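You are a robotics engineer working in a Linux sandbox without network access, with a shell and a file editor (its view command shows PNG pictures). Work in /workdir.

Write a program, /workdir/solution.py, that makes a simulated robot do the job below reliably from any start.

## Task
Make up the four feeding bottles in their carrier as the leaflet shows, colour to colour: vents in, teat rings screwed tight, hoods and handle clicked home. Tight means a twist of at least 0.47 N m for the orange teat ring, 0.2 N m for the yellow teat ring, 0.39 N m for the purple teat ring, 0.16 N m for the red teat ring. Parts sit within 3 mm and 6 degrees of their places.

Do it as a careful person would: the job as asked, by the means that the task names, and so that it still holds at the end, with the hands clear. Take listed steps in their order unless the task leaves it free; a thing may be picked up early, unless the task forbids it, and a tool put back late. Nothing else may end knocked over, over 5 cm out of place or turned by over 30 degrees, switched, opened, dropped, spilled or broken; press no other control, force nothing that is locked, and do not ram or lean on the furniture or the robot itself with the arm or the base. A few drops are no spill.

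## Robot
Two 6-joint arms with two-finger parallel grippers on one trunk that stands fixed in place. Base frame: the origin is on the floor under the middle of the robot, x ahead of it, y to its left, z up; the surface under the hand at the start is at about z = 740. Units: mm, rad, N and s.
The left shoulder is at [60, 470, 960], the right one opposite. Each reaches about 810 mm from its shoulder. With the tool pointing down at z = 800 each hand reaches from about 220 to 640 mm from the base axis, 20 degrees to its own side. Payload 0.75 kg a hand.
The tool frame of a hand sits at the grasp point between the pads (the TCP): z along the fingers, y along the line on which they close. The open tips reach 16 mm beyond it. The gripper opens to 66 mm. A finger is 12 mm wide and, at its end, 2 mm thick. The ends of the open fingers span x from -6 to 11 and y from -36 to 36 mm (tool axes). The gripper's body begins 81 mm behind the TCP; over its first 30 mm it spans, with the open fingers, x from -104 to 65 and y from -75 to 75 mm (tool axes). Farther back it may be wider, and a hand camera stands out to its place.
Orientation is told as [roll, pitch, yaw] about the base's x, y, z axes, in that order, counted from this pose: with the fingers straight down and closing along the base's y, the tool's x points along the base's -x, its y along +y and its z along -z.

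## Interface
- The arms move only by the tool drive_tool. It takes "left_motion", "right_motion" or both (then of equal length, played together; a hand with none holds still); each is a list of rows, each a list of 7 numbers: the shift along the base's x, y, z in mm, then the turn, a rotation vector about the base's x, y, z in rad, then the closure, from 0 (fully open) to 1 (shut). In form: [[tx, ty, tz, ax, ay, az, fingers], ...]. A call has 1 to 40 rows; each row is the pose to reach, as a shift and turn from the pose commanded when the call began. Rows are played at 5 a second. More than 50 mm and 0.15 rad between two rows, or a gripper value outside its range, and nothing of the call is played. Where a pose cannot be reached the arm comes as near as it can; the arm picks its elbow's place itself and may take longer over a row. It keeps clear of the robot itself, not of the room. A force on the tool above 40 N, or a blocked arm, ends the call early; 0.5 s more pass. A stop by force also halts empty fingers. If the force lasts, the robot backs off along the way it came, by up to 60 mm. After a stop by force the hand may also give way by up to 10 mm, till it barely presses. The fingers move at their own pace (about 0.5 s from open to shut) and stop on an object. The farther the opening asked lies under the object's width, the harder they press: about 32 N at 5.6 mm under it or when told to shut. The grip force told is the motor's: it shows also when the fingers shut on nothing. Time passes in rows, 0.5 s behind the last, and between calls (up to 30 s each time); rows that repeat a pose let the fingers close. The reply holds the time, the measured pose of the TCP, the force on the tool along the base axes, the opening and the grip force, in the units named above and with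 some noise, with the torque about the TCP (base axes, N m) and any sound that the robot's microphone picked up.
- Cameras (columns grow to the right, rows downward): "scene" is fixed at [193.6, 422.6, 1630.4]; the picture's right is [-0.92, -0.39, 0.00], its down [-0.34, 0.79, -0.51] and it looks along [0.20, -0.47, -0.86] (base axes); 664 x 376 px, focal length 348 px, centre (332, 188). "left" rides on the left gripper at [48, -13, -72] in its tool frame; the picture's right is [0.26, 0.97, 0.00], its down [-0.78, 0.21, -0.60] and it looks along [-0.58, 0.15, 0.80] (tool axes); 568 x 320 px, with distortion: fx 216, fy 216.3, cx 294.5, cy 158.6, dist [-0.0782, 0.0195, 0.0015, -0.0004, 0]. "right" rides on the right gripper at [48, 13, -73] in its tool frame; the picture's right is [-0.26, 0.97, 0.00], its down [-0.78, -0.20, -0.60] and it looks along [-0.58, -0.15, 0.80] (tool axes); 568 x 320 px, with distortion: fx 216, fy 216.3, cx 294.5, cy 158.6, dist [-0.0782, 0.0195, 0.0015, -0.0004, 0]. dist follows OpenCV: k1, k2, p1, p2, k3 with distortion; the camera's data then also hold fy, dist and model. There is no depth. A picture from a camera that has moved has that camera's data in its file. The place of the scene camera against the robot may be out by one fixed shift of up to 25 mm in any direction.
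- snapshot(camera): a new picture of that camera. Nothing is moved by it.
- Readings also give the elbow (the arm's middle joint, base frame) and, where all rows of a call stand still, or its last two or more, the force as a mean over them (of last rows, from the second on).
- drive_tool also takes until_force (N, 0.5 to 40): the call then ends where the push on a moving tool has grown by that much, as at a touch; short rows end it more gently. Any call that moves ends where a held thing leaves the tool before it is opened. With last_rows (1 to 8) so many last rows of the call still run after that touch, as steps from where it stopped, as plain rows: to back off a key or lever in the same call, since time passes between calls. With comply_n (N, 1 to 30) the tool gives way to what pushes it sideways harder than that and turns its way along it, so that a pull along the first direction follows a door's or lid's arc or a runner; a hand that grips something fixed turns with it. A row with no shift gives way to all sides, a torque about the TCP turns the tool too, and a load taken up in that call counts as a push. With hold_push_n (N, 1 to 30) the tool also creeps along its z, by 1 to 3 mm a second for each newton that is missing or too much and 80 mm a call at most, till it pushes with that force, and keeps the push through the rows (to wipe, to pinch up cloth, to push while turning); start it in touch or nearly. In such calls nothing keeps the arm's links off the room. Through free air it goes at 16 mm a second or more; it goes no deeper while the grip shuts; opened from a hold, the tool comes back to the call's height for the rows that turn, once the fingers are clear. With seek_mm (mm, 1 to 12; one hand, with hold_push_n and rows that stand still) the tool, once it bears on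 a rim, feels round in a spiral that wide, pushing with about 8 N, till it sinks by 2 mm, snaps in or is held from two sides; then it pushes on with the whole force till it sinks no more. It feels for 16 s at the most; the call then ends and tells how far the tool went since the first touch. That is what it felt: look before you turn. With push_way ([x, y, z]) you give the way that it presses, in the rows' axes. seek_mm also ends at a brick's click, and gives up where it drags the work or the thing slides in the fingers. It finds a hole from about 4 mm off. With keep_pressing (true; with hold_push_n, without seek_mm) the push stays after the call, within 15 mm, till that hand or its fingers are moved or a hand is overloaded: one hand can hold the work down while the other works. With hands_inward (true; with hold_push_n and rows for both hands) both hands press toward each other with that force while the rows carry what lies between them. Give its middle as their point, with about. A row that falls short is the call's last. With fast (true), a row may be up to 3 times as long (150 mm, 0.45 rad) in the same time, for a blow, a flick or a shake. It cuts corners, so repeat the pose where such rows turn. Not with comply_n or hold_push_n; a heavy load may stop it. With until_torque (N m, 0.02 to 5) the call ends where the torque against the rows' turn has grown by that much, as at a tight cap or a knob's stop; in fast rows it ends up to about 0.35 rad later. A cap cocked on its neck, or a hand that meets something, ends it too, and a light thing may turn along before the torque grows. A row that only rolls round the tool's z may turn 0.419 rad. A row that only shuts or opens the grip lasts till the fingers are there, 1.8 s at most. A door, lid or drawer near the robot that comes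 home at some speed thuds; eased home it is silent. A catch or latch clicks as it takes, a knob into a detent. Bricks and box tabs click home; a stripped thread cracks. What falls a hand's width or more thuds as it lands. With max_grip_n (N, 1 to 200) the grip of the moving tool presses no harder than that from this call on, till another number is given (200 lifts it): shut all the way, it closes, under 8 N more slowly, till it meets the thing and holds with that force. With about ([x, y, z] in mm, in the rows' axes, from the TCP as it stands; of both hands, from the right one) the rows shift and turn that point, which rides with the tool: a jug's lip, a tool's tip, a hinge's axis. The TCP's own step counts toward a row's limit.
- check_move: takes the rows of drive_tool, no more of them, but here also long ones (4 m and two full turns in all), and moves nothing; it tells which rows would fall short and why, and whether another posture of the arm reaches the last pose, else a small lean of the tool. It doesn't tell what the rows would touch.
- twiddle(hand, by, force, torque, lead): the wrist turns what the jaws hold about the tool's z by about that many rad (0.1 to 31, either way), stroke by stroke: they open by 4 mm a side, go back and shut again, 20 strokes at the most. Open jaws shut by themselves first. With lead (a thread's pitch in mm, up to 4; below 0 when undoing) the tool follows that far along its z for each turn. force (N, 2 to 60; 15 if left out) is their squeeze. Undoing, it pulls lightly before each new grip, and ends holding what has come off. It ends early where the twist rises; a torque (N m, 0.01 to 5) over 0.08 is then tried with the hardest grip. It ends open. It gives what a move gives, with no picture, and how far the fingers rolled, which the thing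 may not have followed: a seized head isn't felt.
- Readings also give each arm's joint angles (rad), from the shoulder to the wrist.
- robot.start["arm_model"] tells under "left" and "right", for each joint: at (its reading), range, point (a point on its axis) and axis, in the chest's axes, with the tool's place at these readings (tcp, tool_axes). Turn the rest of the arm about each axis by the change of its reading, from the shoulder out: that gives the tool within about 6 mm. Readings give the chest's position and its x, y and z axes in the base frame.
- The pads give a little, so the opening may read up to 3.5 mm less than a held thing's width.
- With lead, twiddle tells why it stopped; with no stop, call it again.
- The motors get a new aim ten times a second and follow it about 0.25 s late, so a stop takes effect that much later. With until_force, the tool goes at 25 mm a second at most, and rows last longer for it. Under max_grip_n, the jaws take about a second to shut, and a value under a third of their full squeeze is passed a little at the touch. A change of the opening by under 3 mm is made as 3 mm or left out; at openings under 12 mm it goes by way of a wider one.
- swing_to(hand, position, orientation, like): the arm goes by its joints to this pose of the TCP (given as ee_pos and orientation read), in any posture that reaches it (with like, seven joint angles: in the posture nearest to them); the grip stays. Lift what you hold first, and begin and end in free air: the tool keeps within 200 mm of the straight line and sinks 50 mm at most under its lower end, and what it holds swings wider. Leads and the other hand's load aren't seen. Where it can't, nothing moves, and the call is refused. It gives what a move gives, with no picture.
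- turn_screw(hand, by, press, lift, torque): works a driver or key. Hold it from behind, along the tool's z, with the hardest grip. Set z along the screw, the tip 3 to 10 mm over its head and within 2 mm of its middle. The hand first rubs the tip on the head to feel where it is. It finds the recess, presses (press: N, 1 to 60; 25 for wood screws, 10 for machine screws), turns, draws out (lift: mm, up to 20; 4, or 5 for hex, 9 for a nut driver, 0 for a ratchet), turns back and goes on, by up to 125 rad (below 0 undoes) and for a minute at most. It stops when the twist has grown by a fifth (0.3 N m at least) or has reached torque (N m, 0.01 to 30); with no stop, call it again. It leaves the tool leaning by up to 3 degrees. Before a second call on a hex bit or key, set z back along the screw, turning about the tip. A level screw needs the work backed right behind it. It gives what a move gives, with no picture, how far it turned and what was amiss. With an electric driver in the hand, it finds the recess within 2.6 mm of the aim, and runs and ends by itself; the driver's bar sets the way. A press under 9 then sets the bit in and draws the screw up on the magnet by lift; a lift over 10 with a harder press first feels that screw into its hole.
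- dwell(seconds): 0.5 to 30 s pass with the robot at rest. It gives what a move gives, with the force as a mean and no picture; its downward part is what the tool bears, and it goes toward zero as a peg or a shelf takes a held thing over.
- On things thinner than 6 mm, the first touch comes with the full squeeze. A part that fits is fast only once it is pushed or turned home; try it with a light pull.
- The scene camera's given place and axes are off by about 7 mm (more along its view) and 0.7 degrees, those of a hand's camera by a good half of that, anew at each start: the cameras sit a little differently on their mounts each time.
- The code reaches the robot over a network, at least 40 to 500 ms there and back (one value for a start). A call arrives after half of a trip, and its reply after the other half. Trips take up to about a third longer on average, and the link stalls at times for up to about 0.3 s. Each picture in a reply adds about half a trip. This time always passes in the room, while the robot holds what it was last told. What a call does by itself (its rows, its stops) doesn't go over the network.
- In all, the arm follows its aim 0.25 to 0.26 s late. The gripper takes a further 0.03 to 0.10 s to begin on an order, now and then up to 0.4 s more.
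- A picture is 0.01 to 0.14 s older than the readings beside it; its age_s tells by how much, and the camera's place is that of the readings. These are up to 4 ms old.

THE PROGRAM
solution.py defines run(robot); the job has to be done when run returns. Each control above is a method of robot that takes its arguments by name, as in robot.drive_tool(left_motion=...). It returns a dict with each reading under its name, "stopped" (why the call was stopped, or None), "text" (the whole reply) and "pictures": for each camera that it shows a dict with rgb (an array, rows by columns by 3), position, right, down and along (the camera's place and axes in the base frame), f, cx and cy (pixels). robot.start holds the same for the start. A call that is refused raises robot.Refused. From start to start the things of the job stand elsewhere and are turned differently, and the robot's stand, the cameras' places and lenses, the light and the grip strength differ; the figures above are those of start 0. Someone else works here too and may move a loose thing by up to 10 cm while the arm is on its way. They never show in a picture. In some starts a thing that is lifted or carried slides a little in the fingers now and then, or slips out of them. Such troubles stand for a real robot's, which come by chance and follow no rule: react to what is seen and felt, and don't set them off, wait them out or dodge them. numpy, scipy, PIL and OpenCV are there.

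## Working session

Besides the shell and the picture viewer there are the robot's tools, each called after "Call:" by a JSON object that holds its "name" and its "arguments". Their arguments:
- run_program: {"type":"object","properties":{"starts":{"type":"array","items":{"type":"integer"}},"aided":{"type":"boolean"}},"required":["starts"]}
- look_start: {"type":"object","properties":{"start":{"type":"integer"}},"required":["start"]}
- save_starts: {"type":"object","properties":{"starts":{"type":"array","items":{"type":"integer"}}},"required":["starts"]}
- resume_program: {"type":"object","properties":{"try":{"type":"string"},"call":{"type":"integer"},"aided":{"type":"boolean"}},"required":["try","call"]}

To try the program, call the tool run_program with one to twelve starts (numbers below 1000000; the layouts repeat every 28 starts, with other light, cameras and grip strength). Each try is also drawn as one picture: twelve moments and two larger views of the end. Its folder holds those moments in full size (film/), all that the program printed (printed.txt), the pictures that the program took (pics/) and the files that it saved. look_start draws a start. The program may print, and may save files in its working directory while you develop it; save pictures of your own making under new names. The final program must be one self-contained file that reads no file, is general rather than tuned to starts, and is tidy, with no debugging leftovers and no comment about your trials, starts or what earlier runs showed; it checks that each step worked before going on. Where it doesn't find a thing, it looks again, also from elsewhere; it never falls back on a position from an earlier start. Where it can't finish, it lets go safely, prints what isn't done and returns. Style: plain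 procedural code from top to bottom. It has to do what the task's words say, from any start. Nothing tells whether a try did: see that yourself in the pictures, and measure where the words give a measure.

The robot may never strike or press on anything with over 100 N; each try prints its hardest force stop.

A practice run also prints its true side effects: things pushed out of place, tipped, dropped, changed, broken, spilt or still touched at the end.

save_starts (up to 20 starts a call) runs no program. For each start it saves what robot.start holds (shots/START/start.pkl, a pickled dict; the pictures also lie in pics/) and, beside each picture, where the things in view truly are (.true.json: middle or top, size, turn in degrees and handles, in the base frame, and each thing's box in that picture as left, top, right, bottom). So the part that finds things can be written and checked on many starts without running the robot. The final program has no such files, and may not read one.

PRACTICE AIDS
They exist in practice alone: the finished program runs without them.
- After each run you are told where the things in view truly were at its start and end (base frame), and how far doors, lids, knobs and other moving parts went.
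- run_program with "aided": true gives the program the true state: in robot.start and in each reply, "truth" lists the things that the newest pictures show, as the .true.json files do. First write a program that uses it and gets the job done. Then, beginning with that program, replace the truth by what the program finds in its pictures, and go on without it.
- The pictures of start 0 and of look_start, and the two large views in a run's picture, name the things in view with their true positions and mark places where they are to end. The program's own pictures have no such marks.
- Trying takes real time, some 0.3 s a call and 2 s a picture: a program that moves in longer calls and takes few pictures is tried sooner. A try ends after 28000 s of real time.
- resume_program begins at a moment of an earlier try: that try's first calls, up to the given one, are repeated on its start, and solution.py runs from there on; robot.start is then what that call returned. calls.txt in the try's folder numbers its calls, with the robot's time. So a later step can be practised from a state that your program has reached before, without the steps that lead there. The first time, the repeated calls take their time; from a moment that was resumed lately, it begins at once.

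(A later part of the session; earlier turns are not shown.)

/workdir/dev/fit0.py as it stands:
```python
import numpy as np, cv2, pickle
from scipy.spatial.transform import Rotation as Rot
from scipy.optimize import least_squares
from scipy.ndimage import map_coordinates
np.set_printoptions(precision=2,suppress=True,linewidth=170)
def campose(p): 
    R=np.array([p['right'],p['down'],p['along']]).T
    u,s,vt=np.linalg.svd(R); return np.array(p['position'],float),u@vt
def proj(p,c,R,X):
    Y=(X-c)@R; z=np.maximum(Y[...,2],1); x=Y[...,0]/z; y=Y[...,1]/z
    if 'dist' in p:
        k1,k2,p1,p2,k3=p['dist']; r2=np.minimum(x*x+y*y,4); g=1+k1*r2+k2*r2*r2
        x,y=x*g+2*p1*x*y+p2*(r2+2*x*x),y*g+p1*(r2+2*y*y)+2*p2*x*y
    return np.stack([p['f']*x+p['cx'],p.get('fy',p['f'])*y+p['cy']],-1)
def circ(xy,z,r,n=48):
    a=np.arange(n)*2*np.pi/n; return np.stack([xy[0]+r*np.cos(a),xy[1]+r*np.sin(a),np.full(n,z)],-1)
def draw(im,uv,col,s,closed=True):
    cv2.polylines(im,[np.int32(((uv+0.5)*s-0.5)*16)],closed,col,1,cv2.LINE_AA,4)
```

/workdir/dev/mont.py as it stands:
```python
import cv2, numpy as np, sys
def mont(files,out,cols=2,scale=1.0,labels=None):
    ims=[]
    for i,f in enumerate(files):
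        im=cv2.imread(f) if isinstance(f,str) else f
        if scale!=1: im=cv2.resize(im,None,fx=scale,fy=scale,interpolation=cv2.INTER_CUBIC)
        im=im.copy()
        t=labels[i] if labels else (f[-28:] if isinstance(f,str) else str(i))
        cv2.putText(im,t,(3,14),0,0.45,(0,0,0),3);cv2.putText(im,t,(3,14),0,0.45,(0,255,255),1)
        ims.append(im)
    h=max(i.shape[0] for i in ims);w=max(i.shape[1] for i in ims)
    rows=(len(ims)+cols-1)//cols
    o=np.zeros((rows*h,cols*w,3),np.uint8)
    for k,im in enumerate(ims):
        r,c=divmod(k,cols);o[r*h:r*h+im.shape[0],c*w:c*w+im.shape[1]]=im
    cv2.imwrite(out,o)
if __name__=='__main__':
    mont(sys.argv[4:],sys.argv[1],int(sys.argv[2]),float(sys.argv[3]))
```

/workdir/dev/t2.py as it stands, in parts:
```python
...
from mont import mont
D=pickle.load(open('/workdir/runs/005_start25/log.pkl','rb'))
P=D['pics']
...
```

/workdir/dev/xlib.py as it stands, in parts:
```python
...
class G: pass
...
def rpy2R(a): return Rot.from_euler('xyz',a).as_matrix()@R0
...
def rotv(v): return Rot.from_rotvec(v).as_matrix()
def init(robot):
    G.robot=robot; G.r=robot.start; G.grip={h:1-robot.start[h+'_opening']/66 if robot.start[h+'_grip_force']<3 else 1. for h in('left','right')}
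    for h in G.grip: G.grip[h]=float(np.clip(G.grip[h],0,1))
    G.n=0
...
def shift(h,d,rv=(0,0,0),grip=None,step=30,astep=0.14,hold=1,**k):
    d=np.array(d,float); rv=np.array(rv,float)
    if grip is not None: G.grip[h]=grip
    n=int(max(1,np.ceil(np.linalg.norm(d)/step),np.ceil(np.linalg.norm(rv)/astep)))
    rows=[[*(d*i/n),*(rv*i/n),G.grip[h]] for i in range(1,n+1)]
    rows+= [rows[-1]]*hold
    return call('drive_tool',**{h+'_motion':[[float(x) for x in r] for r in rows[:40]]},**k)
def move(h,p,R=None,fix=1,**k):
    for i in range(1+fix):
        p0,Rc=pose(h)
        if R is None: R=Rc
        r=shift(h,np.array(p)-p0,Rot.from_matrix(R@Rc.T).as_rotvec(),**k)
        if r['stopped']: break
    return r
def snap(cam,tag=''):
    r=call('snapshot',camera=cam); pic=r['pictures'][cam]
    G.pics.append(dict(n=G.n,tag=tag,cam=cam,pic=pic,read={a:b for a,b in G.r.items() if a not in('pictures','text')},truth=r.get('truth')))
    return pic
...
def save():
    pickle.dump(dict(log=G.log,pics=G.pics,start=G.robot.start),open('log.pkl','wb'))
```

View /workdir/v/a.png

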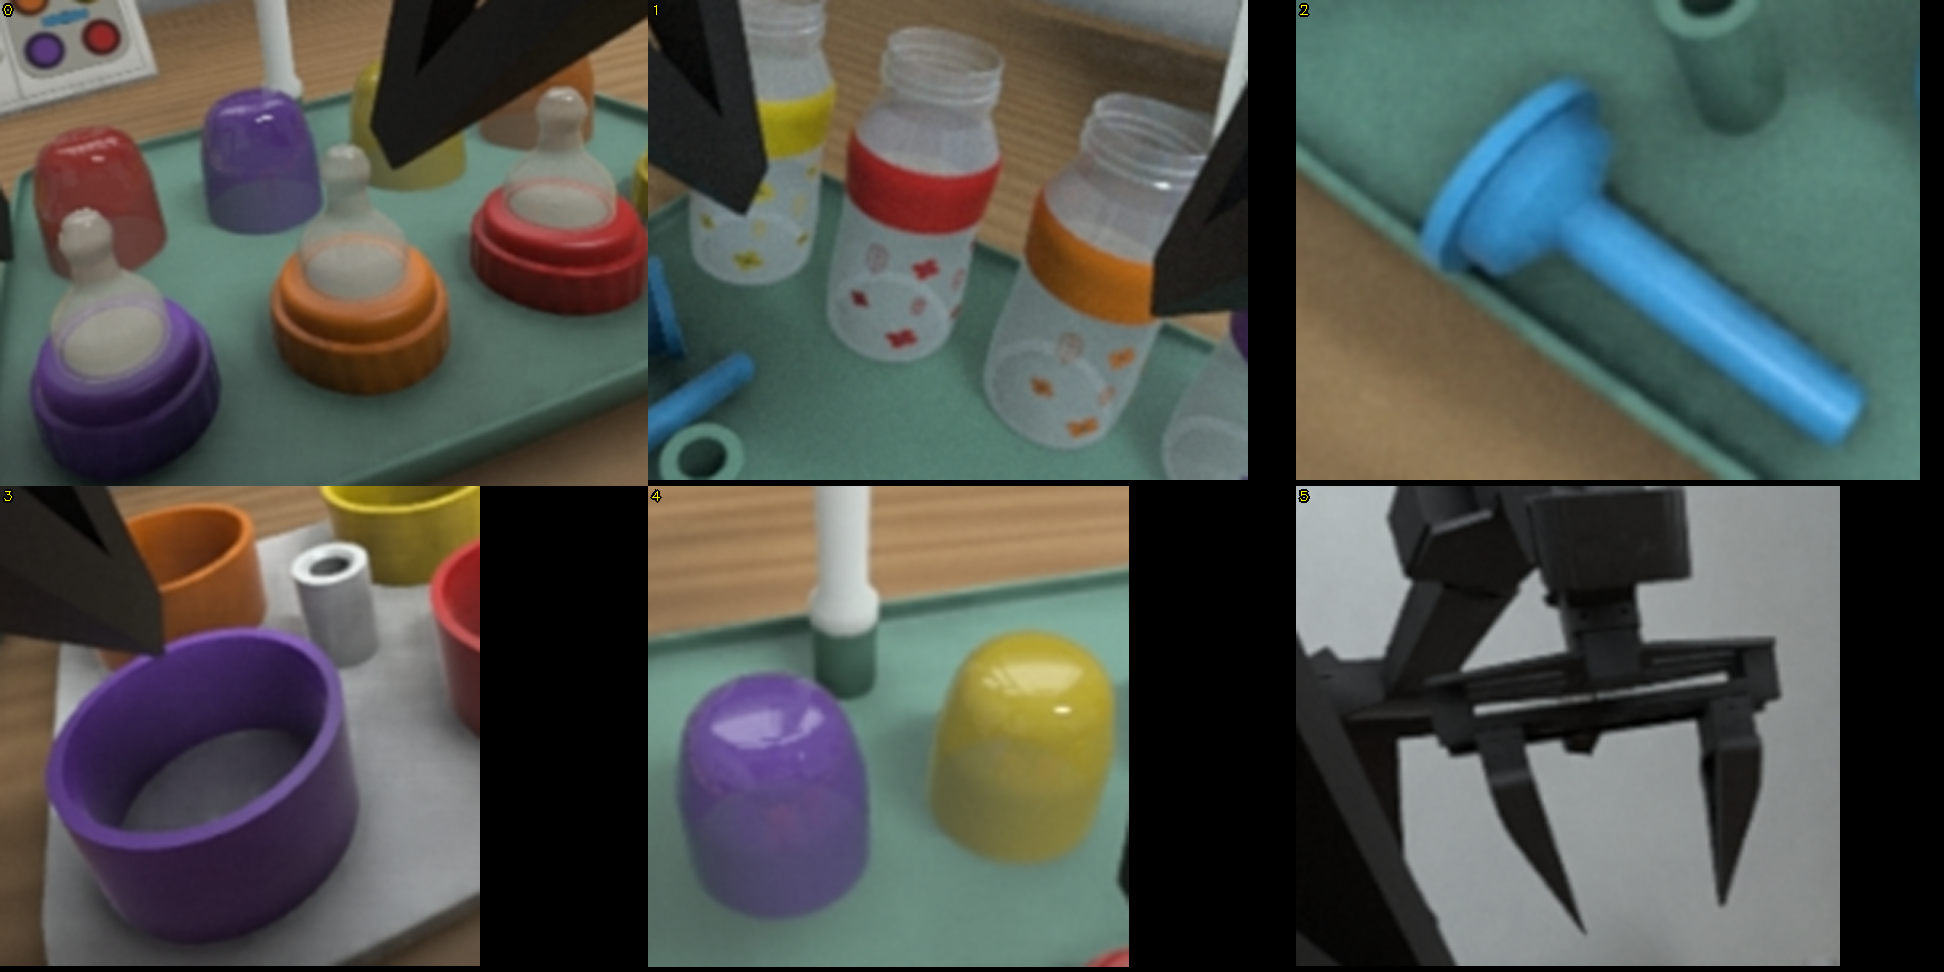

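```bash
cd /workdir; cat > dev/eng.py <<'E'
from fit0 import *
COL=['red','orange','yellow','purple','blue','white','green','glass']
def unproj(p,uv):
    xd=(uv[...,0]-p['cx'])/p['f']; yd=(uv[...,1]-p['cy'])/p.get('fy',p['f']); x,y=xd.copy(),yd.copy()
    if 'dist' in p:
        k1,k2,p1,p2,_=p['dist']
        for _ in range(8):
            r2=x*x+y*y; g=1+k1*r2+k2*r2*r2
            x,y=(xd-2*p1*x*y-p2*(r2+2*x*x))/g,(yd-p1*(r2+2*y*y)-2*p2*x*y)/g
    d=np.stack([x,y,np.ones_like(x)],-1); return d/np.linalg.norm(d,axis=-1,keepdims=True)
def cast(bodies,c,D):
    T=np.full(len(D),1e9); L=np.full(len(D),-1); B=np.full(len(D),-1)
    for bi,b in enumerate(bodies):
        o=(c-b['p'])@b['R']; d=D@b['R']; pr=b['prof']
        mid=np.array([0,0,(pr[:,1].max()+pr[:,1].min())/2]); rad2=pr[:,0].max()**2+(np.ptp(pr[:,1])/2)**2
        w=mid-o; k=np.nonzero(w@w-(d@w)**2<rad2+1)[0]
        if not len(k): continue
        d=d[k]
        for (r0,z0),(r1,z1),lab in zip(pr[:-1],pr[1:],b['lab']):
            if lab is None: continue
            if abs(z1-z0)<1e-6:
                t=(z0-o[2])/(d[:,2]+1e-12); r=np.hypot(o[0]+t*d[:,0],o[1]+t*d[:,1]); t=np.where((r>=min(r0,r1))&(r<=max(r0,r1))&(t>0),t,1e9)
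            else:
                s=(r1-r0)/(z1-z0); ro=r0+s*(o[2]-z0)
                A=d[:,0]**2+d[:,1]**2-(s*d[:,2])**2+1e-12; Bq=o[0]*d[:,0]+o[1]*d[:,1]-ro*s*d[:,2]; C=o[0]**2+o[1]**2-ro*ro
                disc=Bq*Bq-A*C; q=np.sqrt(np.maximum(disc,0)); t=np.full(len(d),1e9)
                for sg in(-1,1):
                    u=(-Bq+sg*q)/A; f=(o[2]+u*d[:,2]-z0)/(z1-z0)
                    t=np.minimum(t,np.where((disc>0)&(f>=0)&(f<=1)&(u>0),u,1e9))
            m=t<T[k]; T[k[m]]=t[m]; L[k[m]]=COL.index(lab); B[k[m]]=bi
    return T,L,B
def cands(b,c,f,gap=3.0):
    # (node, frac, angle) of circle points and limb points, with tangents
    o=(c-b['p'])@b['R']; pr=b['prof']; sc=f/np.linalg.norm(o-[0,0,pr[:,1].mean()]); out=[]
    rho=np.hypot(*o[:2])+1e-9; ph=np.arctan2(o[1],o[0])
    for i,(r,z) in enumerate(pr):
        if r<1: continue
        n=int(np.clip(2*np.pi*r*sc/gap,12,90)); a=ph+(np.arange(n)+.5)*2*np.pi/n
        out.append(np.c_[np.full(n,min(i,len(pr)-2)),np.full(n,float(i==len(pr)-1)),a,np.zeros(n)])
    for i in range(len(pr)-1):
        dr,dz=pr[i+1]-pr[i]
        if abs(dz)<1e-6 or b['lab'][i] is None: continue
        cs=(pr[i,0]+dr/dz*(o[2]-pr[i,1]))/rho
        if abs(cs)>=1: continue
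        n=int(max(1,np.hypot(dr,dz)*sc*rho/np.linalg.norm(o)/gap))
        for sg in(-1,1): out.append(np.c_[np.full(n,i),(np.arange(n)+.5)/n,np.full(n,ph+sg*np.arccos(cs)),np.ones(n)])
    return np.concatenate(out)
def pts(b,q,e=0):
    i=q[:,0].astype(int); t=(q[:,1]+e*q[:,3])[:,None]; rz=b['prof'][i]*(1-t)+b['prof'][i+1]*t; a=q[:,2]+e*(1-q[:,3])
    return np.c_[rz[:,0]*np.cos(a),rz[:,0]*np.sin(a),rz[:,1]]@b['R'].T+b['p']
def member(rgb):
    hsv=cv2.cvtColor(cv2.GaussianBlur(rgb,(0,0),0.6).astype(np.float32)/255,cv2.COLOR_RGB2HSV); h,s,v=hsv[...,0],hsv[...,1],hsv[...,2]
    ramp=lambda x,a,b:np.clip((x-a)/(b-a),0,1)
    hd=lambda c,w:ramp(np.abs((h-c+180)%360-180),w+5,w)
    ok=ramp(v,.08,.14)
    M=[hd(0,11)*ramp(s,.35,.5),hd(24,9)*ramp(s,.52,.66),hd(52,9)*ramp(s,.42,.58),hd(272,25)*ramp(s,.2,.35),hd(203,12)*ramp(s,.45,.6),ramp(s,.2,.1)*ramp(v,.3,.4),hd(155,25)*ramp(s,.15,.25),ramp(s,.2,.1)*ramp(v,.3,.4)]
    return np.array(M)*ok, (v<.27)&(s<.4)|(v<.1)
def edges(p,c,R,bodies,L,use=(0,1,2,3,4)):
    if 'M' not in p: p['M'],p['dark']=member(p['rgb']); p['F']=p['rgb'].astype(np.float32)
    H,W=p['rgb'].shape[:2]; res=[]
    for bi,b in enumerate(bodies):
        if not b.get('fit',True) or (b['p']-c)@R[:,2]<10: continue
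        q=cands(b,c,p['f']); X=pts(b,q); uv=proj(p,c,R,X); tg=proj(p,c,R,pts(b,q,1e-3))-uv
        n=np.c_[tg[:,1],-tg[:,0]]; n/=np.linalg.norm(n,axis=1,keepdims=True)+1e-12
        Y=(X-c)@R
        k=(uv[:,0]>3)&(uv[:,0]<W-4)&(uv[:,1]>3)&(uv[:,1]<H-4)&(Y[:,2]>.4*np.linalg.norm(Y,axis=1))
        if k.sum()<3: continue
        q,X,uv,n=q[k],X[k],uv[k],n[k]; m=len(q); dist=np.linalg.norm(X-c,axis=1)
        D=unproj(p,np.concatenate([uv+.12*n,uv-.12*n,uv+1.8*n,uv-1.8*n]))@R.T
        T,Lb,B=[a.reshape(4,m) for a in cast(bodies,c,D)]
        near=np.where(T[0]<T[1],0,1); ar=np.arange(m)
        k=(Lb[0]!=Lb[1])&(Lb[0]==Lb[2])&(Lb[1]==Lb[3])&(B[near,ar]==bi)&(np.abs(T[near,ar]-dist)<np.where(q[:,3]>0,6,3))
        ins=np.where((B[0]==bi)&np.isin(Lb[0],use)&((near==0)|(B[1]==bi)),0,np.where((B[1]==bi)&np.isin(Lb[1],use)&((near==1)|(B[0]==bi)),1,-1)); k&=ins>=0
        if k.sum()<3: continue
        n=n*np.where(ins==0,-1,1)[:,None]; lab=Lb[np.maximum(ins,0),ar]
        q,uv,n,lab=q[k],uv[k],n[k],lab[k]; m=len(q); ar=np.arange(m)
        s=np.arange(-L-3,L+3.01,.5); P=uv[:,None]+s[None,:,None]*n[:,None]; co=[P[...,1],P[...,0]]
        F=np.stack([map_coordinates(p['F'][...,j],co,order=1,mode='nearest') for j in range(3)],-1)
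        M=map_coordinates(p['M'],[np.repeat(lab[:,None],len(s),1)]+co,order=1,mode='nearest')
        dk=map_coordinates(p['dark'].astype(np.float32),co,order=1,cval=1)
        ix=np.arange(6,len(s)-6); mi=(M[:,ix-3]+M[:,ix-4])/2; mo=(M[:,ix+3]+M[:,ix+5])/2
        dF=F[:,ix-1]-F[:,ix+1]; g=np.linalg.norm(dF-.7*dF.mean(-1,keepdims=True),axis=-1)
        sc=g*np.maximum(mi-mo,0)*np.exp(-.5*(s[ix]/L)**2); j=ix[sc.argmax(1)]
        a,bb=F[ar,j-4],F[ar,j+4]; d=a-bb; d=d-.9*d.mean(-1,keepdims=True)
        seg=np.stack([((F[ar,j+u]-bb)*d).sum(-1) for u in range(-4,5)],1)/(((a-bb)*d).sum(-1)[:,None]+1e-6)
        off=s[j]-2+.5*(np.clip(seg,0,1).sum(1)-.5)
        k=(sc.max(1)>2)&(dk[ar,j+4]<.3)&(dk[ar,j+6]<.3)
        if k.sum()>=3: res.append((bi,q[k],uv[k]+off[k,None]*n[k],n[k]))
    return res
I3=np.eye(3)
def body(p,prof,lab,R=I3,**k): return dict(p=np.array(p,float),R=R,prof=np.array(prof,float),lab=lab,**k)
def show(p,c,R,bodies,E,s=1.15):
    im=cv2.resize(p['rgb'][...,::-1],None,fx=s,fy=s,interpolation=cv2.INTER_CUBIC)
    for bi,q,uv,n in E:
        m=proj(p,c,R,pts(bodies[bi],q)); r=((m-uv)*n).sum(1)
        for a,e in zip(m,r): cv2.circle(im,tuple(np.int32(((a+.5)*s-.5)*16)),10,(0,255,0) if abs(e)<.7 else (255,255,255) if e>0 else (0,0,0),-1,cv2.LINE_AA,4)
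    return im
E
cat > dev/t3.py <<'E'
from eng import *
from mont import mont
import sys
D=pickle.load(open('/workdir/runs/005_start25/log.pkl','rb'))
T=D['start']['truth']
S=dict(sd=42,so=31,si=27,sz=34,sf=4,r1=24,rh=13,r2=21,rz=21,h0=24,h1=23,h2=20,h3=15,h4=7,br=25.3,b0=60,b1=79,vr=18,vt=4,vz=74,cyaw=0,cx=0,cy=0)
names=list(S)
def scene(v):
    s=dict(zip(names,v)); B=[]
    for t in T+[dict(name='red hood',centre=[429,-203,768])]:
        n=t['name']; c=n.split()[0]; xy=t['centre'][:2]
        if 'ring' in n: B.append(body([*xy,744],[(0,0),(s['r1'],0),(s['r1'],s['rh']),(s['r2'],s['rh']),(s['r2'],s['rz']-3),(s['r2']-3,s['rz']),(15,s['rz'])],[c]*6)); B.append(body([*xy,744],[(16,20),(15,32),(7,41),(7,54),(0,57)],['glass']*4,fit=False))
        if 'hood' in n: B.append(body([*xy,744],[(0,0),(s['h0'],0),(s['h1'],20),(s['h2'],35),(s['h3'],43.5),(s['h4'],47.5),(0,48)],[c]*6))
        if 'banded' in n: B.append(body([*xy,744],[(0,0),(25,0),(25,s['b0']),(s['br'],s['b0']),(s['br'],s['b1']),(25,s['b1']),(18,96),(18,112),(0,112)],['glass','glass',c,c,c,'glass','glass','glass']))
        if 'vent' in n and t['tilt']==0: B.append(body([*xy,744],[(0,35),(5,35),(5,57),(14,65),(14,s['vz']-s['vt']),(s['vr'],s['vz']-s['vt']),(s['vr'],s['vz']),(0,s['vz'])],['blue']*7))
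        if 'carrier' in n:
            xy=np.array(xy)+[s['cx'],s['cy']]
            for a,c in zip(np.radians(t['yaw']+s['cyaw']+45+90*np.arange(4)),['yellow','orange','purple','red']):
                B.append(body([*(xy+s['sd']*2**.5*np.array([np.cos(a),np.sin(a)])),740],[(s['so']+1,s['sf']),(s['so'],s['sf']),(s['so'],s['sz']),(s['si'],s['sz']),(s['si'],s['sf']),(0,s['sf'])],['white',c,c,c,'white']))
            B.append(body([*xy,740],[(10,4),(10,36),(0,36)],['white']*2,fit=False))
    return B
def cam(e,x):
    c,R=campose(e['pic']); tcp=np.array(e['read'][e['cam']+'_ee_pos']); dR=Rot.from_rotvec(x[3:]/100).as_matrix()
    return tcp+x[:3]+dR@(c-tcp),dR@R
if __name__=='__main__':
    P=D['pics'][:20]; v=np.array(list(S.values()),float); v0=v.copy(); X=np.zeros((len(P),6))
    for k in range(12,20): X[k]=[0,0,0,0,0,-8]
    def res(e,x,B,E):
        c,R=cam(e,x); return np.concatenate([((proj(e['pic'],c,R,pts(B[bi],q))-uv)*n).sum(1) for bi,q,uv,n in E])
    for it,L in enumerate([16,12,10,8,6,4,3,3,3,2,2,2]):
        B=scene(v); EE=[edges(e['pic'],*cam(e,x),B,L) for e,x in zip(P,X)]
        Bs=[scene(v+1e-3*np.eye(len(v))[j]) for j in range(len(v))]
        for inner in range(3):
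            n=len(v); A=np.zeros((n+6*len(P),)*2); g=np.zeros(len(A)); rs=[]
            B=scene(v); Bs=[scene(v+1e-3*np.eye(n)[j]) for j in range(n)] if it>4 else []
            for k,(e,E) in enumerate(zip(P,EE)):
                r=res(e,X[k],B,E); rs.append(r); J=np.zeros((len(r),len(A)))
                for j,Bj in enumerate(Bs): J[:,j]=(res(e,X[k],Bj,E)-r)/1e-3
                for j in range(6): J[:,n+6*k+j]=(res(e,X[k]+1e-3*np.eye(6)[j],B,E)-r)/1e-3
                w=1/(1+(r/(L*.2))**2); A+=J.T@(J*w[:,None]); g+=J.T@(w*r)
            A+=np.eye(len(A))*.05; g[:n]+=.05*(v-v0); d=-np.linalg.solve(A,g); v+=d[:n]; X+=d[n:].reshape(-1,6)
    print({a:round(float(b),2) for a,b in zip(names,v)})
    for k,e in enumerate(P): print(k,e['cam'],e['read'][e['cam']+'_ee_pos'],X[k][:3],np.degrees(X[k][3:]/100),len(rs[k]),round(np.median(abs(rs[k])),2))
    B=scene(v); mont([show(P[k]['pic'],*cam(P[k],X[k]),B,EE[k]) for k in [1,3,7,9,14,15]],'/workdir/v/a.png',3)
    pickle.dump((v,X),open('t3.pkl','wb'))
E
cd dev; time python3 t3.py
```

```text
{'sd': 44.98, 'so': 31.12, 'si': 27.84, 'sz': 36.44, 'sf': 4.66, 'r1': 23.71, 'rh': 12.38, 'r2': 20.47, 'rz': 21.95, 'h0': 22.99, 'h1': 22.62, 'h2': 20.24, 'h3': 16.73, 'h4': 9.51, 'br': 24.95, 'b0': 60.56, 'b1': 82.65, 'vr': 17.83, 'vt': 2.02, 'vz': 75.15, 'cyaw': -0.4, 'cx': 0.27, 'cy': 0.64}
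0 right [342.5, -300.6, 897.9] [-0.67 -1.55  0.5 ] [-1.79 -0.08 -1.98] 278 0.16
1 right [344.5, -270.2, 839.8] [-1.17 -0.63  0.01] [-1.8  -0.25 -1.87] 322 0.21
2 right [279.5, -301.1, 860.1] [ 0.77  1.21 -0.03] [ 0.2  -1.09 -1.51] 279 0.14
3 right [300.2, -230.9, 830.4] [0.7  3.21 0.95] [ 0.81 -1.1  -1.27] 326 0.21
4 right [329.9, -299.7, 1000.0] [ 2.63 -1.    1.21] [-0.49 -0.08 -2.33] 155 0.14
5 right [330.9, -120.1, 1000.2] [ 0.01 -0.97 -0.07] [-1.72 -0.89 -2.67] 349 0.13
6 right [383.7, -33.0, 957.8] [-2.28 -1.02 -1.  ] [-2.58 -0.8  -3.05] 374 0.18
7 right [428.0, -18.3, 870.3] [-0.94 -0.31 -0.35] [-1.71 -0.69 -2.81] 427 0.19
8 right [424.3, -14.0, 840.6] [-2.98 -1.87 -0.43] [-2.19 -0.75 -2.85] 407 0.15
9 right [342.6, -18.8, 830.7] [0.02 1.83 0.74] [ 0.27 -1.2  -1.92] 316 0.18
10 right [330.8, -98.0, 1001.4] [-0.37 -0.57 -0.12] [-1.72 -0.96 -2.73] 384 0.15
11 right [300.4, -303.3, 1021.0] [ 0.08 -1.69  0.7 ] [-1.98 -0.27 -2.61] 270 0.15
12 left [400.4, 250.7, 980.1] [-2.48 -0.9   8.21] [-2.13 -0.03  4.08] 269 0.17
13 left [470.1, 248.5, 908.8] [-4.23 -0.51  8.06] [-2.66 -0.3   4.69] 266 0.27
14 left [388.9, 251.1, 878.6] [-8.71  0.41  5.96] [-4.18  1.2   4.67] 275 0.07
15 left [369.3, 160.5, 879.9] [-6.49 -1.38  8.29] [-3.42  1.03  4.68] 349 0.13
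16 left [339.0, 210.9, 860.5] [-4.27 -2.28  9.06] [-2.69  0.51  5.04] 316 0.11
17 left [400.4, 332.2, 900.5] [1.51 2.38 5.5 ] [-3.17  0.23  3.94] 161 0.16
18 left [403.2, 99.2, 947.4] [-4.99 -0.97  9.98] [-2.98  1.07  3.99] 245 0.13
19 left [422.5, 7.3, 902.7] [-5.68  0.4  10.37] [-2.95  1.43  3.51] 302 0.13
real	0m32.388s
user	0m48.241s
sys	0m0.458s
```

View /workdir/v/a.png

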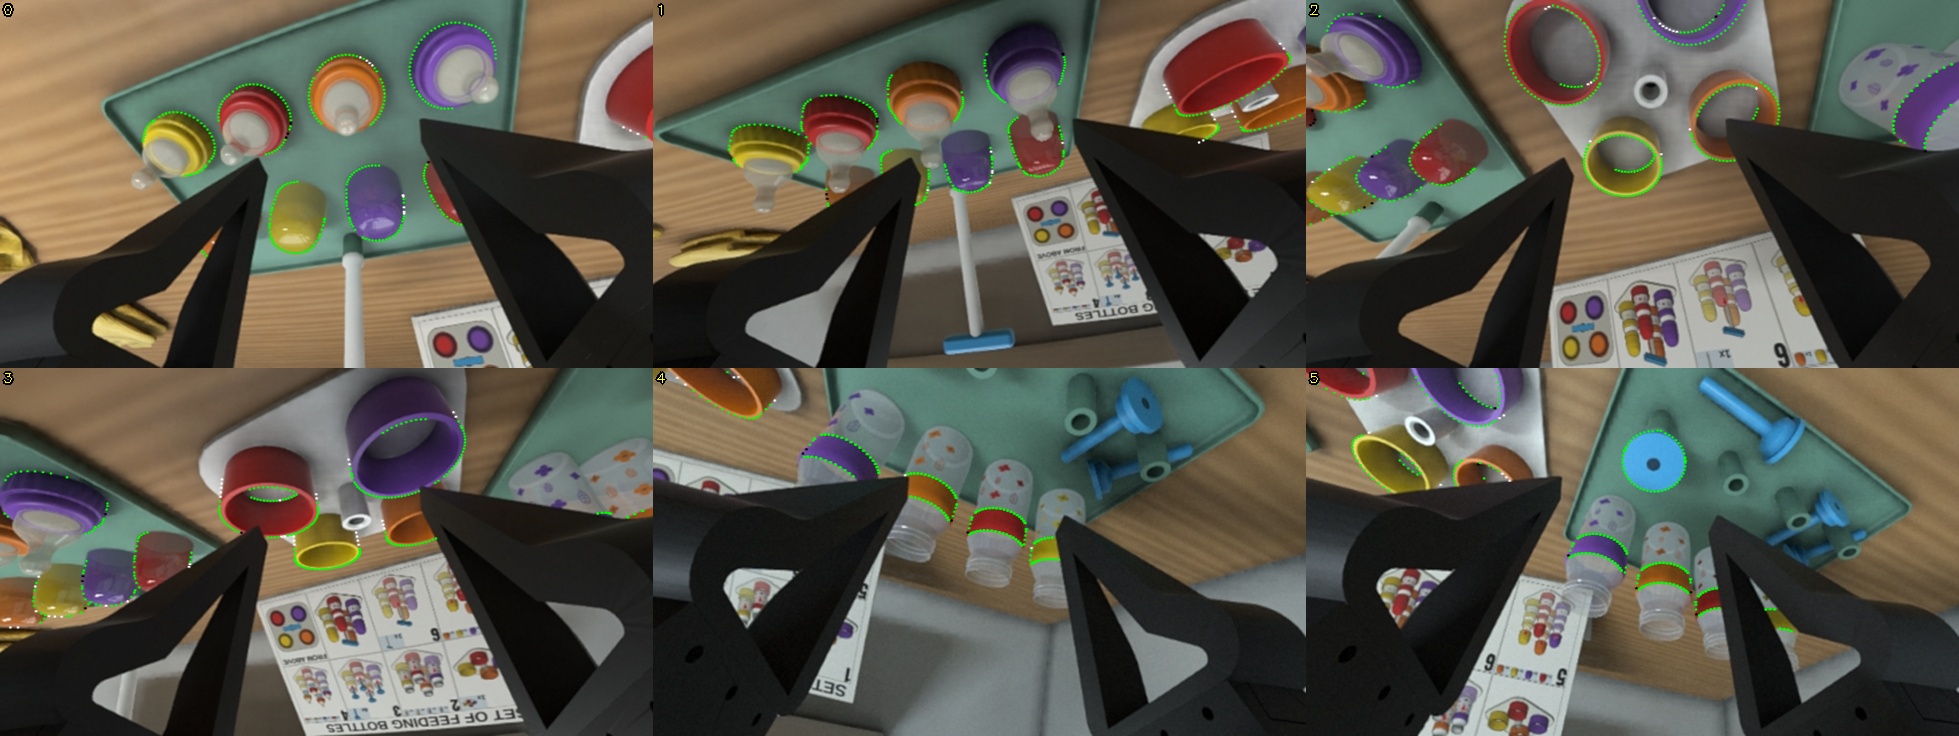

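```bash
cd /workdir; cat > dev/kin.py <<'E'
import numpy as np
from scipy.spatial.transform import Rotation as Rot
JI=[0,1,3,4,5,6]
def rod(a,t):
    K=np.array([[0,-a[2],a[1]],[a[2],0,-a[0]],[-a[1],a[0],0]]); return np.eye(3)+np.sin(t)*K+(1-np.cos(t))*K@K
def arm(start,h):
    m=start['arm_model'][h]; C=np.array(start['chest axes']).T; o=np.array(start['chest position'])
    ax=np.array(m['axis'])[JI]@C.T; ax/=np.linalg.norm(ax,axis=1,keepdims=True)
    u,s,vt=np.linalg.svd(C@np.array(m['tool_axes']).T)
    return dict(at=np.array(m['at'])[JI],pt=np.array(m['point'])[JI]@C.T+o,ax=ax,tcp=C@m['tcp']+o,R=u@vt,lim=np.array(m['range'])[JI])
def fk(A,q):
    R=np.eye(3); t=np.zeros(3); pts=[]; axs=[]
    for i in range(6):
        pts.append(R@A['pt'][i]+t); axs.append(R@A['ax'][i])
        Q=rod(A['ax'][i],q[i]-A['at'][i]); t=t+R@(A['pt'][i]-Q@A['pt'][i]); R=R@Q
    return R@A['tcp']+t,R@A['R'],np.array(pts),np.array(axs)
def ik(A,p,R,q):
    q=np.array(q,float)
    for _ in range(40):
        p0,Rc,pts,axs=fk(A,q); e=np.r_[p-p0,200*Rot.from_matrix(R@Rc.T).as_rotvec()]
        if np.linalg.norm(e)<.01: break
        J=np.r_[np.cross(axs,p0-pts).T,200*axs.T]; d=np.linalg.solve(J.T@J+25*np.eye(6),J.T@e)
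        q=np.clip(q+d*min(1,.4/np.abs(d).max()),A['lim'][:,0]+.03,A['lim'][:,1]-.03); q[2]=max(q[2],.3)
    return q,np.linalg.norm(e)
E
cat > dev/t4.py <<'E'
from kin import *
import pickle
np.set_printoptions(precision=3,suppress=True,linewidth=170)
R0=np.diag([-1.,1,-1])
D=pickle.load(open('/workdir/runs/005_start25/log.pkl','rb'))
for e in D['pics'][::3]:
    h=e['cam']
    if h=='scene': continue
    A=arm(D['start'],h); q=np.array(e['read'][h+'_joint angles'])[JI]; p,R,_,_=fk(A,q)
    Rr=Rot.from_euler('xyz',e['read'][h+'_orientation']).as_matrix()@R0
    pic=e['pic']; Rc=np.array([pic['right'],pic['down'],pic['along']]).T
    print(h,p-e['read'][h+'_ee_pos'],Rot.from_matrix(R@Rr.T).as_rotvec(),(pic['position']-e['read'][h+'_ee_pos'])@Rr,Rot.from_matrix(Rr.T@Rc).as_rotvec())
for h in('left','right'):
    A=arm(D['start'],h); print(h); [print(x) for x in fk(A,np.zeros(6))]
E
cd dev; python3 t4.py
cat > x2.py <<'E'
def run(robot):
    init(robot); rng=np.random.default_rng(1)
    T=robot.start['truth']; get=lambda n:np.array([t['centre'] for t in T if n in t['name']])
    car=get('carrier')[0]
    try:
      for h,o,park,look in [('right','left',[300,400,1050],[get('purple teat')[0],car,get('orange teat')[0]]),('left','right',[300,-400,1050],[car,get('purple banded')[0],(car+get('purple banded')[0])/2])]:
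        move(o,park,rpy2R([0,0,0]),fix=0)
        A=arm(robot.start,h); n=0
        while n<26:
            R=rotv([rng.uniform(-.5,.5),rng.uniform(-.5,.5),0])@rpy2R([0,0,rng.uniform(-1.9,1.9)])
            L=look[n%3]; ray=R@np.array([-.25,0,.97]); c=L-ray*rng.uniform(260,340); p=c-R@[48,0,-72]
            q,err=ik(A,p,R,np.array(G.r[h+'_joint angles'])[JI])
            if err>.1 or p[2]<985 or p[0]>480 or p[0]<250 or abs(q[5])>2.8 or q[4]<.4: continue
            n+=1
            move(h,p,R,fix=0,grip=[0,0,0,.5,1,.25,.75][n%7] if n>8 else 0); snap(h,'a')
            if n in(3,6):
                for d in ([15,0,0],[-15,0,0],[0,15,0],[0,-15,0]):
                    shift(h,d,np.array(d)*.01); shift(h,-np.array(d),-np.array(d)*.01); snap(h,'b')
    finally: save()
E
cd ..; cat dev/xlib.py dev/kin.py dev/x2.py > solution.py
```

```text
right [-0.297 -0.196  0.138] [-0.001  0.     0.001] [ 48.113  13.142 -72.27 ] [-0.448 -0.581  1.758]
right [-0.166  0.354  0.138] [-0.    -0.001  0.002] [ 48.556  13.158 -71.905] [-0.449 -0.582  1.76 ]
right [ 0.527 -0.321 -0.186] [ 0.001 -0.    -0.001] [ 47.718  13.003 -72.229] [-0.449 -0.58   1.76 ]
right [-0.473  0.154  0.281] [-0.001 -0.001  0.001] [ 48.365  13.174 -72.149] [-0.448 -0.582  1.761]
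left [-0.21   0.191  0.121] [ 0.001  0.001 -0.002] [ 47.629 -12.607 -72.302] [-0.545 -0.418  1.265]
left [-0.351  0.157  0.232] [ 0.001 -0.001 -0.001] [ 48.237 -12.429 -72.316] [-0.546 -0.418  1.265]
left [ 0.022 -0.057  0.108] [0.002 0.    0.002] [ 47.85  -12.943 -72.283] [-0.545 -0.417  1.263]
right [ 0.011 -0.181  0.458] [0.001 0.001 0.   ] [ 48.183  12.256 -72.303] [-0.451 -0.583  1.759]
left
[ 119.668  469.924 1759.878]
[[ 1.     0.001 -0.001]
 [-0.001  1.    -0.   ]
 [ 0.001  0.     1.   ]]
[[  60.     469.9    912.2  ]
 [  60.     469.9    960.2  ]
 [ 119.58   469.892 1260.227]
 [ 119.605  469.893 1460.243]
 [ 119.672  469.923 1560.215]
 [ 119.698  469.915 1664.949]]
[[ 0.  0. -1.]
 [-0.  1.  0.]
 [-0.  1.  0.]
 [-0.  0. -1.]
 [-0.  1. -0.]
 [-0.  0. -1.]]
right
[ 119.398 -470.113 1759.963]
[[ 1.    -0.001 -0.001]
 [ 0.001  1.     0.   ]
 [ 0.001 -0.     1.   ]]
[[  60.    -470.1    912.1  ]
 [  60.    -470.1    960.2  ]
 [ 119.548 -470.073 1260.207]
 [ 119.564 -470.125 1460.174]
 [ 119.526 -470.058 1560.223]
 [ 119.515 -470.06  1664.944]]
[[ 0.  0.  1.]
 [-0.  1.  0.]
 [-0.  1. -0.]
 [-0.  0.  1.]
 [ 0.  1. -0.]
 [ 0.  0.  1.]]
```

Call:
{"name": "run_program", "arguments": {"starts": [25,3,26], "aided": true}}

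```text
start 25: the program ran to its end; ended at 227 s after 154 calls; force stops 0; side effects: none; picture: runs/006_start25/film.png
truly, at the start (base frame, mm): bottle carrier middle [428.0, -18.0, 758.0], turned -82.0 degrees; orange banded bottle middle [481.0, 211.0, 800.0], turned -97.0 degrees; vent tube middle [413.0, 363.0, 755.0], turned 44.0 degrees; yellow banded bottle middle [498.0, 342.0, 800.0], turned -97.0 degrees; vent tube middle [404.0, 318.0, 755.0], turned -90.0 degrees; purple banded bottle middle [473.0, 146.0, 800.0], turned -97.0 degrees; vent tube middle [337.0, 211.0, 755.0], turned 165.0 degrees; red banded bottle middle [489.0, 277.0, 800.0], turned -97.0 degrees; vent tube middle [368.0, 159.0, 781.0], turned 83.0 degrees; orange teat ring middle [345.0, -269.0, 772.0], turned 90.0 degrees; orange hood middle [428.0, -401.0, 768.0], turned 90.0 degrees; yellow teat ring middle [344.0, -401.0, 772.0], turned 90.0 degrees; yellow hood middle [428.0, -335.0, 768.0], turned 90.0 degrees; purple teat ring middle [345.0, -203.0, 772.0], turned 90.0 degrees; purple hood middle [429.0, -269.0, 768.0], turned 90.0 degrees; red teat ring middle [344.0, -335.0, 772.0], turned 90.0 degrees
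truly, at the end (base frame, mm): bottle carrier middle [428.0, -18.0, 758.0], turned -82.0 degrees; orange banded bottle middle [481.0, 211.0, 800.0], turned -97.0 degrees; vent tube middle [413.0, 363.0, 755.0], turned 44.0 degrees; yellow banded bottle middle [498.0, 342.0, 800.0], turned -97.0 degrees; vent tube middle [404.0, 318.0, 755.0], turned -90.0 degrees; purple banded bottle middle [473.0, 146.0, 800.0], turned -97.0 degrees; vent tube middle [337.0, 211.0, 755.0], turned 165.0 degrees; red banded bottle middle [489.0, 277.0, 800.0], turned -97.0 degrees; vent tube middle [368.0, 159.0, 781.0], turned 83.0 degrees; orange teat ring middle [345.0, -269.0, 772.0], turned 90.0 degrees; orange hood middle [428.0, -401.0, 768.0], turned 90.0 degrees; yellow teat ring middle [344.0, -401.0, 772.0], turned 90.0 degrees; yellow hood middle [428.0, -335.0, 768.0], turned 90.0 degrees; purple teat ring middle [345.0, -203.0, 772.0], turned 90.0 degrees; purple hood middle [429.0, -269.0, 768.0], turned 90.0 degrees; red teat ring middle [344.0, -335.0, 772.0], turned 90.0 degrees

start 3: the program ran to its end; ended at 192 s after 154 calls; force stops 0; side effects: none; picture: runs/006_start3/film.png
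truly, at the start (base frame, mm): bottle carrier middle [412.0, 12.0, 758.0], turned 173.0 degrees; orange banded bottle middle [482.0, 253.0, 800.0], turned -91.0 degrees; vent tube middle [386.0, 426.0, 757.0], turned -169.0 degrees; yellow banded bottle middle [484.0, 385.0, 800.0], turned -91.0 degrees; vent tube middle [378.0, 322.0, 781.0], turned 89.0 degrees; purple banded bottle middle [480.0, 187.0, 800.0], turned -91.0 degrees; vent tube middle [379.0, 283.0, 755.0], turned -81.0 degrees; red banded bottle middle [483.0, 319.0, 800.0], turned -91.0 degrees; vent tube middle [375.0, 190.0, 781.0], turned 89.0 degrees; orange teat ring middle [397.0, -240.0, 772.0], turned 83.0 degrees; orange hood middle [465.0, -381.0, 768.0], turned 83.0 degrees; yellow teat ring middle [381.0, -371.0, 772.0], turned 83.0 degrees; yellow hood middle [473.0, -316.0, 768.0], turned 83.0 degrees; purple teat ring middle [405.0, -174.0, 772.0], turned 83.0 degrees; purple hood middle [481.0, -250.0, 768.0], turned 83.0 degrees; red teat ring middle [389.0, -305.0, 772.0], turned 83.0 degrees
truly, at the end (base frame, mm): bottle carrier middle [412.0, 12.0, 758.0], turned 173.0 degrees; orange banded bottle middle [482.0, 253.0, 800.0], turned -91.0 degrees; vent tube middle [386.0, 426.0, 757.0], turned -169.0 degrees; yellow banded bottle middle [484.0, 385.0, 800.0], turned -91.0 degrees; vent tube middle [378.0, 322.0, 781.0], turned 89.0 degrees; purple banded bottle middle [480.0, 187.0, 800.0], turned -91.0 degrees; vent tube middle [379.0, 283.0, 755.0], turned -81.0 degrees; red banded bottle middle [483.0, 319.0, 800.0], turned -91.0 degrees; vent tube middle [375.0, 190.0, 781.0], turned 89.0 degrees; orange teat ring middle [397.0, -240.0, 772.0], turned 83.0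 degrees; orange hood middle [465.0, -381.0, 768.0], turned 83.0 degrees; yellow teat ring middle [381.0, -371.0, 772.0], turned 83.0 degrees; yellow hood middle [473.0, -316.0, 768.0], turned 83.0 degrees; purple teat ring middle [405.0, -174.0, 772.0], turned 83.0 degrees; red teat ring middle [389.0, -305.0, 772.0], turned 83.0 degrees; red hood middle [489.0, -185.0, 768.0], turned 83.0 degrees

start 26: the program ran to its end; ended at 207 s after 154 calls; force stops 0; side effects: none; picture: runs/006_start26/film.png
truly, at the start (base frame, mm): bottle carrier middle [417.0, 9.0, 758.0], turned -89.0 degrees; orange banded bottle middle [486.0, 242.0, 800.0], turned -87.0 degrees; vent tube middle [424.0, 248.0, 755.0], turned -8.0 degrees; yellow banded bottle middle [479.0, 374.0, 800.0], turned -87.0 degrees; vent tube middle [362.0, 240.0, 755.0], turned 33.0 degrees; purple banded bottle middle [490.0, 176.0, 800.0], turned -87.0 degrees; vent tube middle [328.0, 331.0, 757.0], turned -46.0 degrees; red banded bottle middle [482.0, 308.0, 800.0], turned -87.0 degrees; vent tube middle [385.0, 170.0, 781.0], turned 93.0 degrees; orange teat ring middle [341.0, -217.0, 772.0], turned 76.0 degrees; orange hood middle [392.0, -365.0, 768.0], turned 76.0 degrees; yellow teat ring middle [310.0, -345.0, 772.0], turned 76.0 degrees; yellow hood middle [407.0, -301.0, 768.0], turned 76.0 degrees; purple teat ring middle [356.0, -153.0, 772.0], turned 76.0 degrees; purple hood middle [422.0, -236.0, 768.0], turned 76.0 degrees; red teat ring middle [325.0, -281.0, 772.0], turned 76.0 degrees
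truly, at the end (base frame, mm): bottle carrier middle [417.0, 9.0, 758.0], turned -89.0 degrees; orange banded bottle middle [486.0, 242.0, 800.0], turned -87.0 degrees; vent tube middle [424.0, 248.0, 755.0], turned -8.0 degrees; yellow banded bottle middle [479.0, 374.0, 800.0], turned -87.0 degrees; vent tube middle [362.0, 240.0, 755.0], turned 33.0 degrees; purple banded bottle middle [490.0, 176.0, 800.0], turned -87.0 degrees; vent tube middle [328.0, 331.0, 757.0], turned -46.0 degrees; red banded bottle middle [482.0, 308.0, 800.0], turned -87.0 degrees; vent tube middle [385.0, 170.0, 781.0], turned 93.0 degrees; orange teat ring middle [341.0, -217.0, 772.0], turned 76.0 degrees; orange hood middle [392.0, -365.0, 768.0], turned 76.0 degrees; yellow teat ring middle [310.0, -345.0, 772.0], turned 76.0 degrees; yellow hood middle [407.0, -301.0, 768.0], turned 76.0 degrees; purple teat ring middle [356.0, -153.0, 772.0], turned 76.0 degrees; purple hood middle [422.0, -236.0, 768.0], turned 76.0 degrees; red teat ring middle [325.0, -281.0, 772.0], turned 76.0 degrees
```

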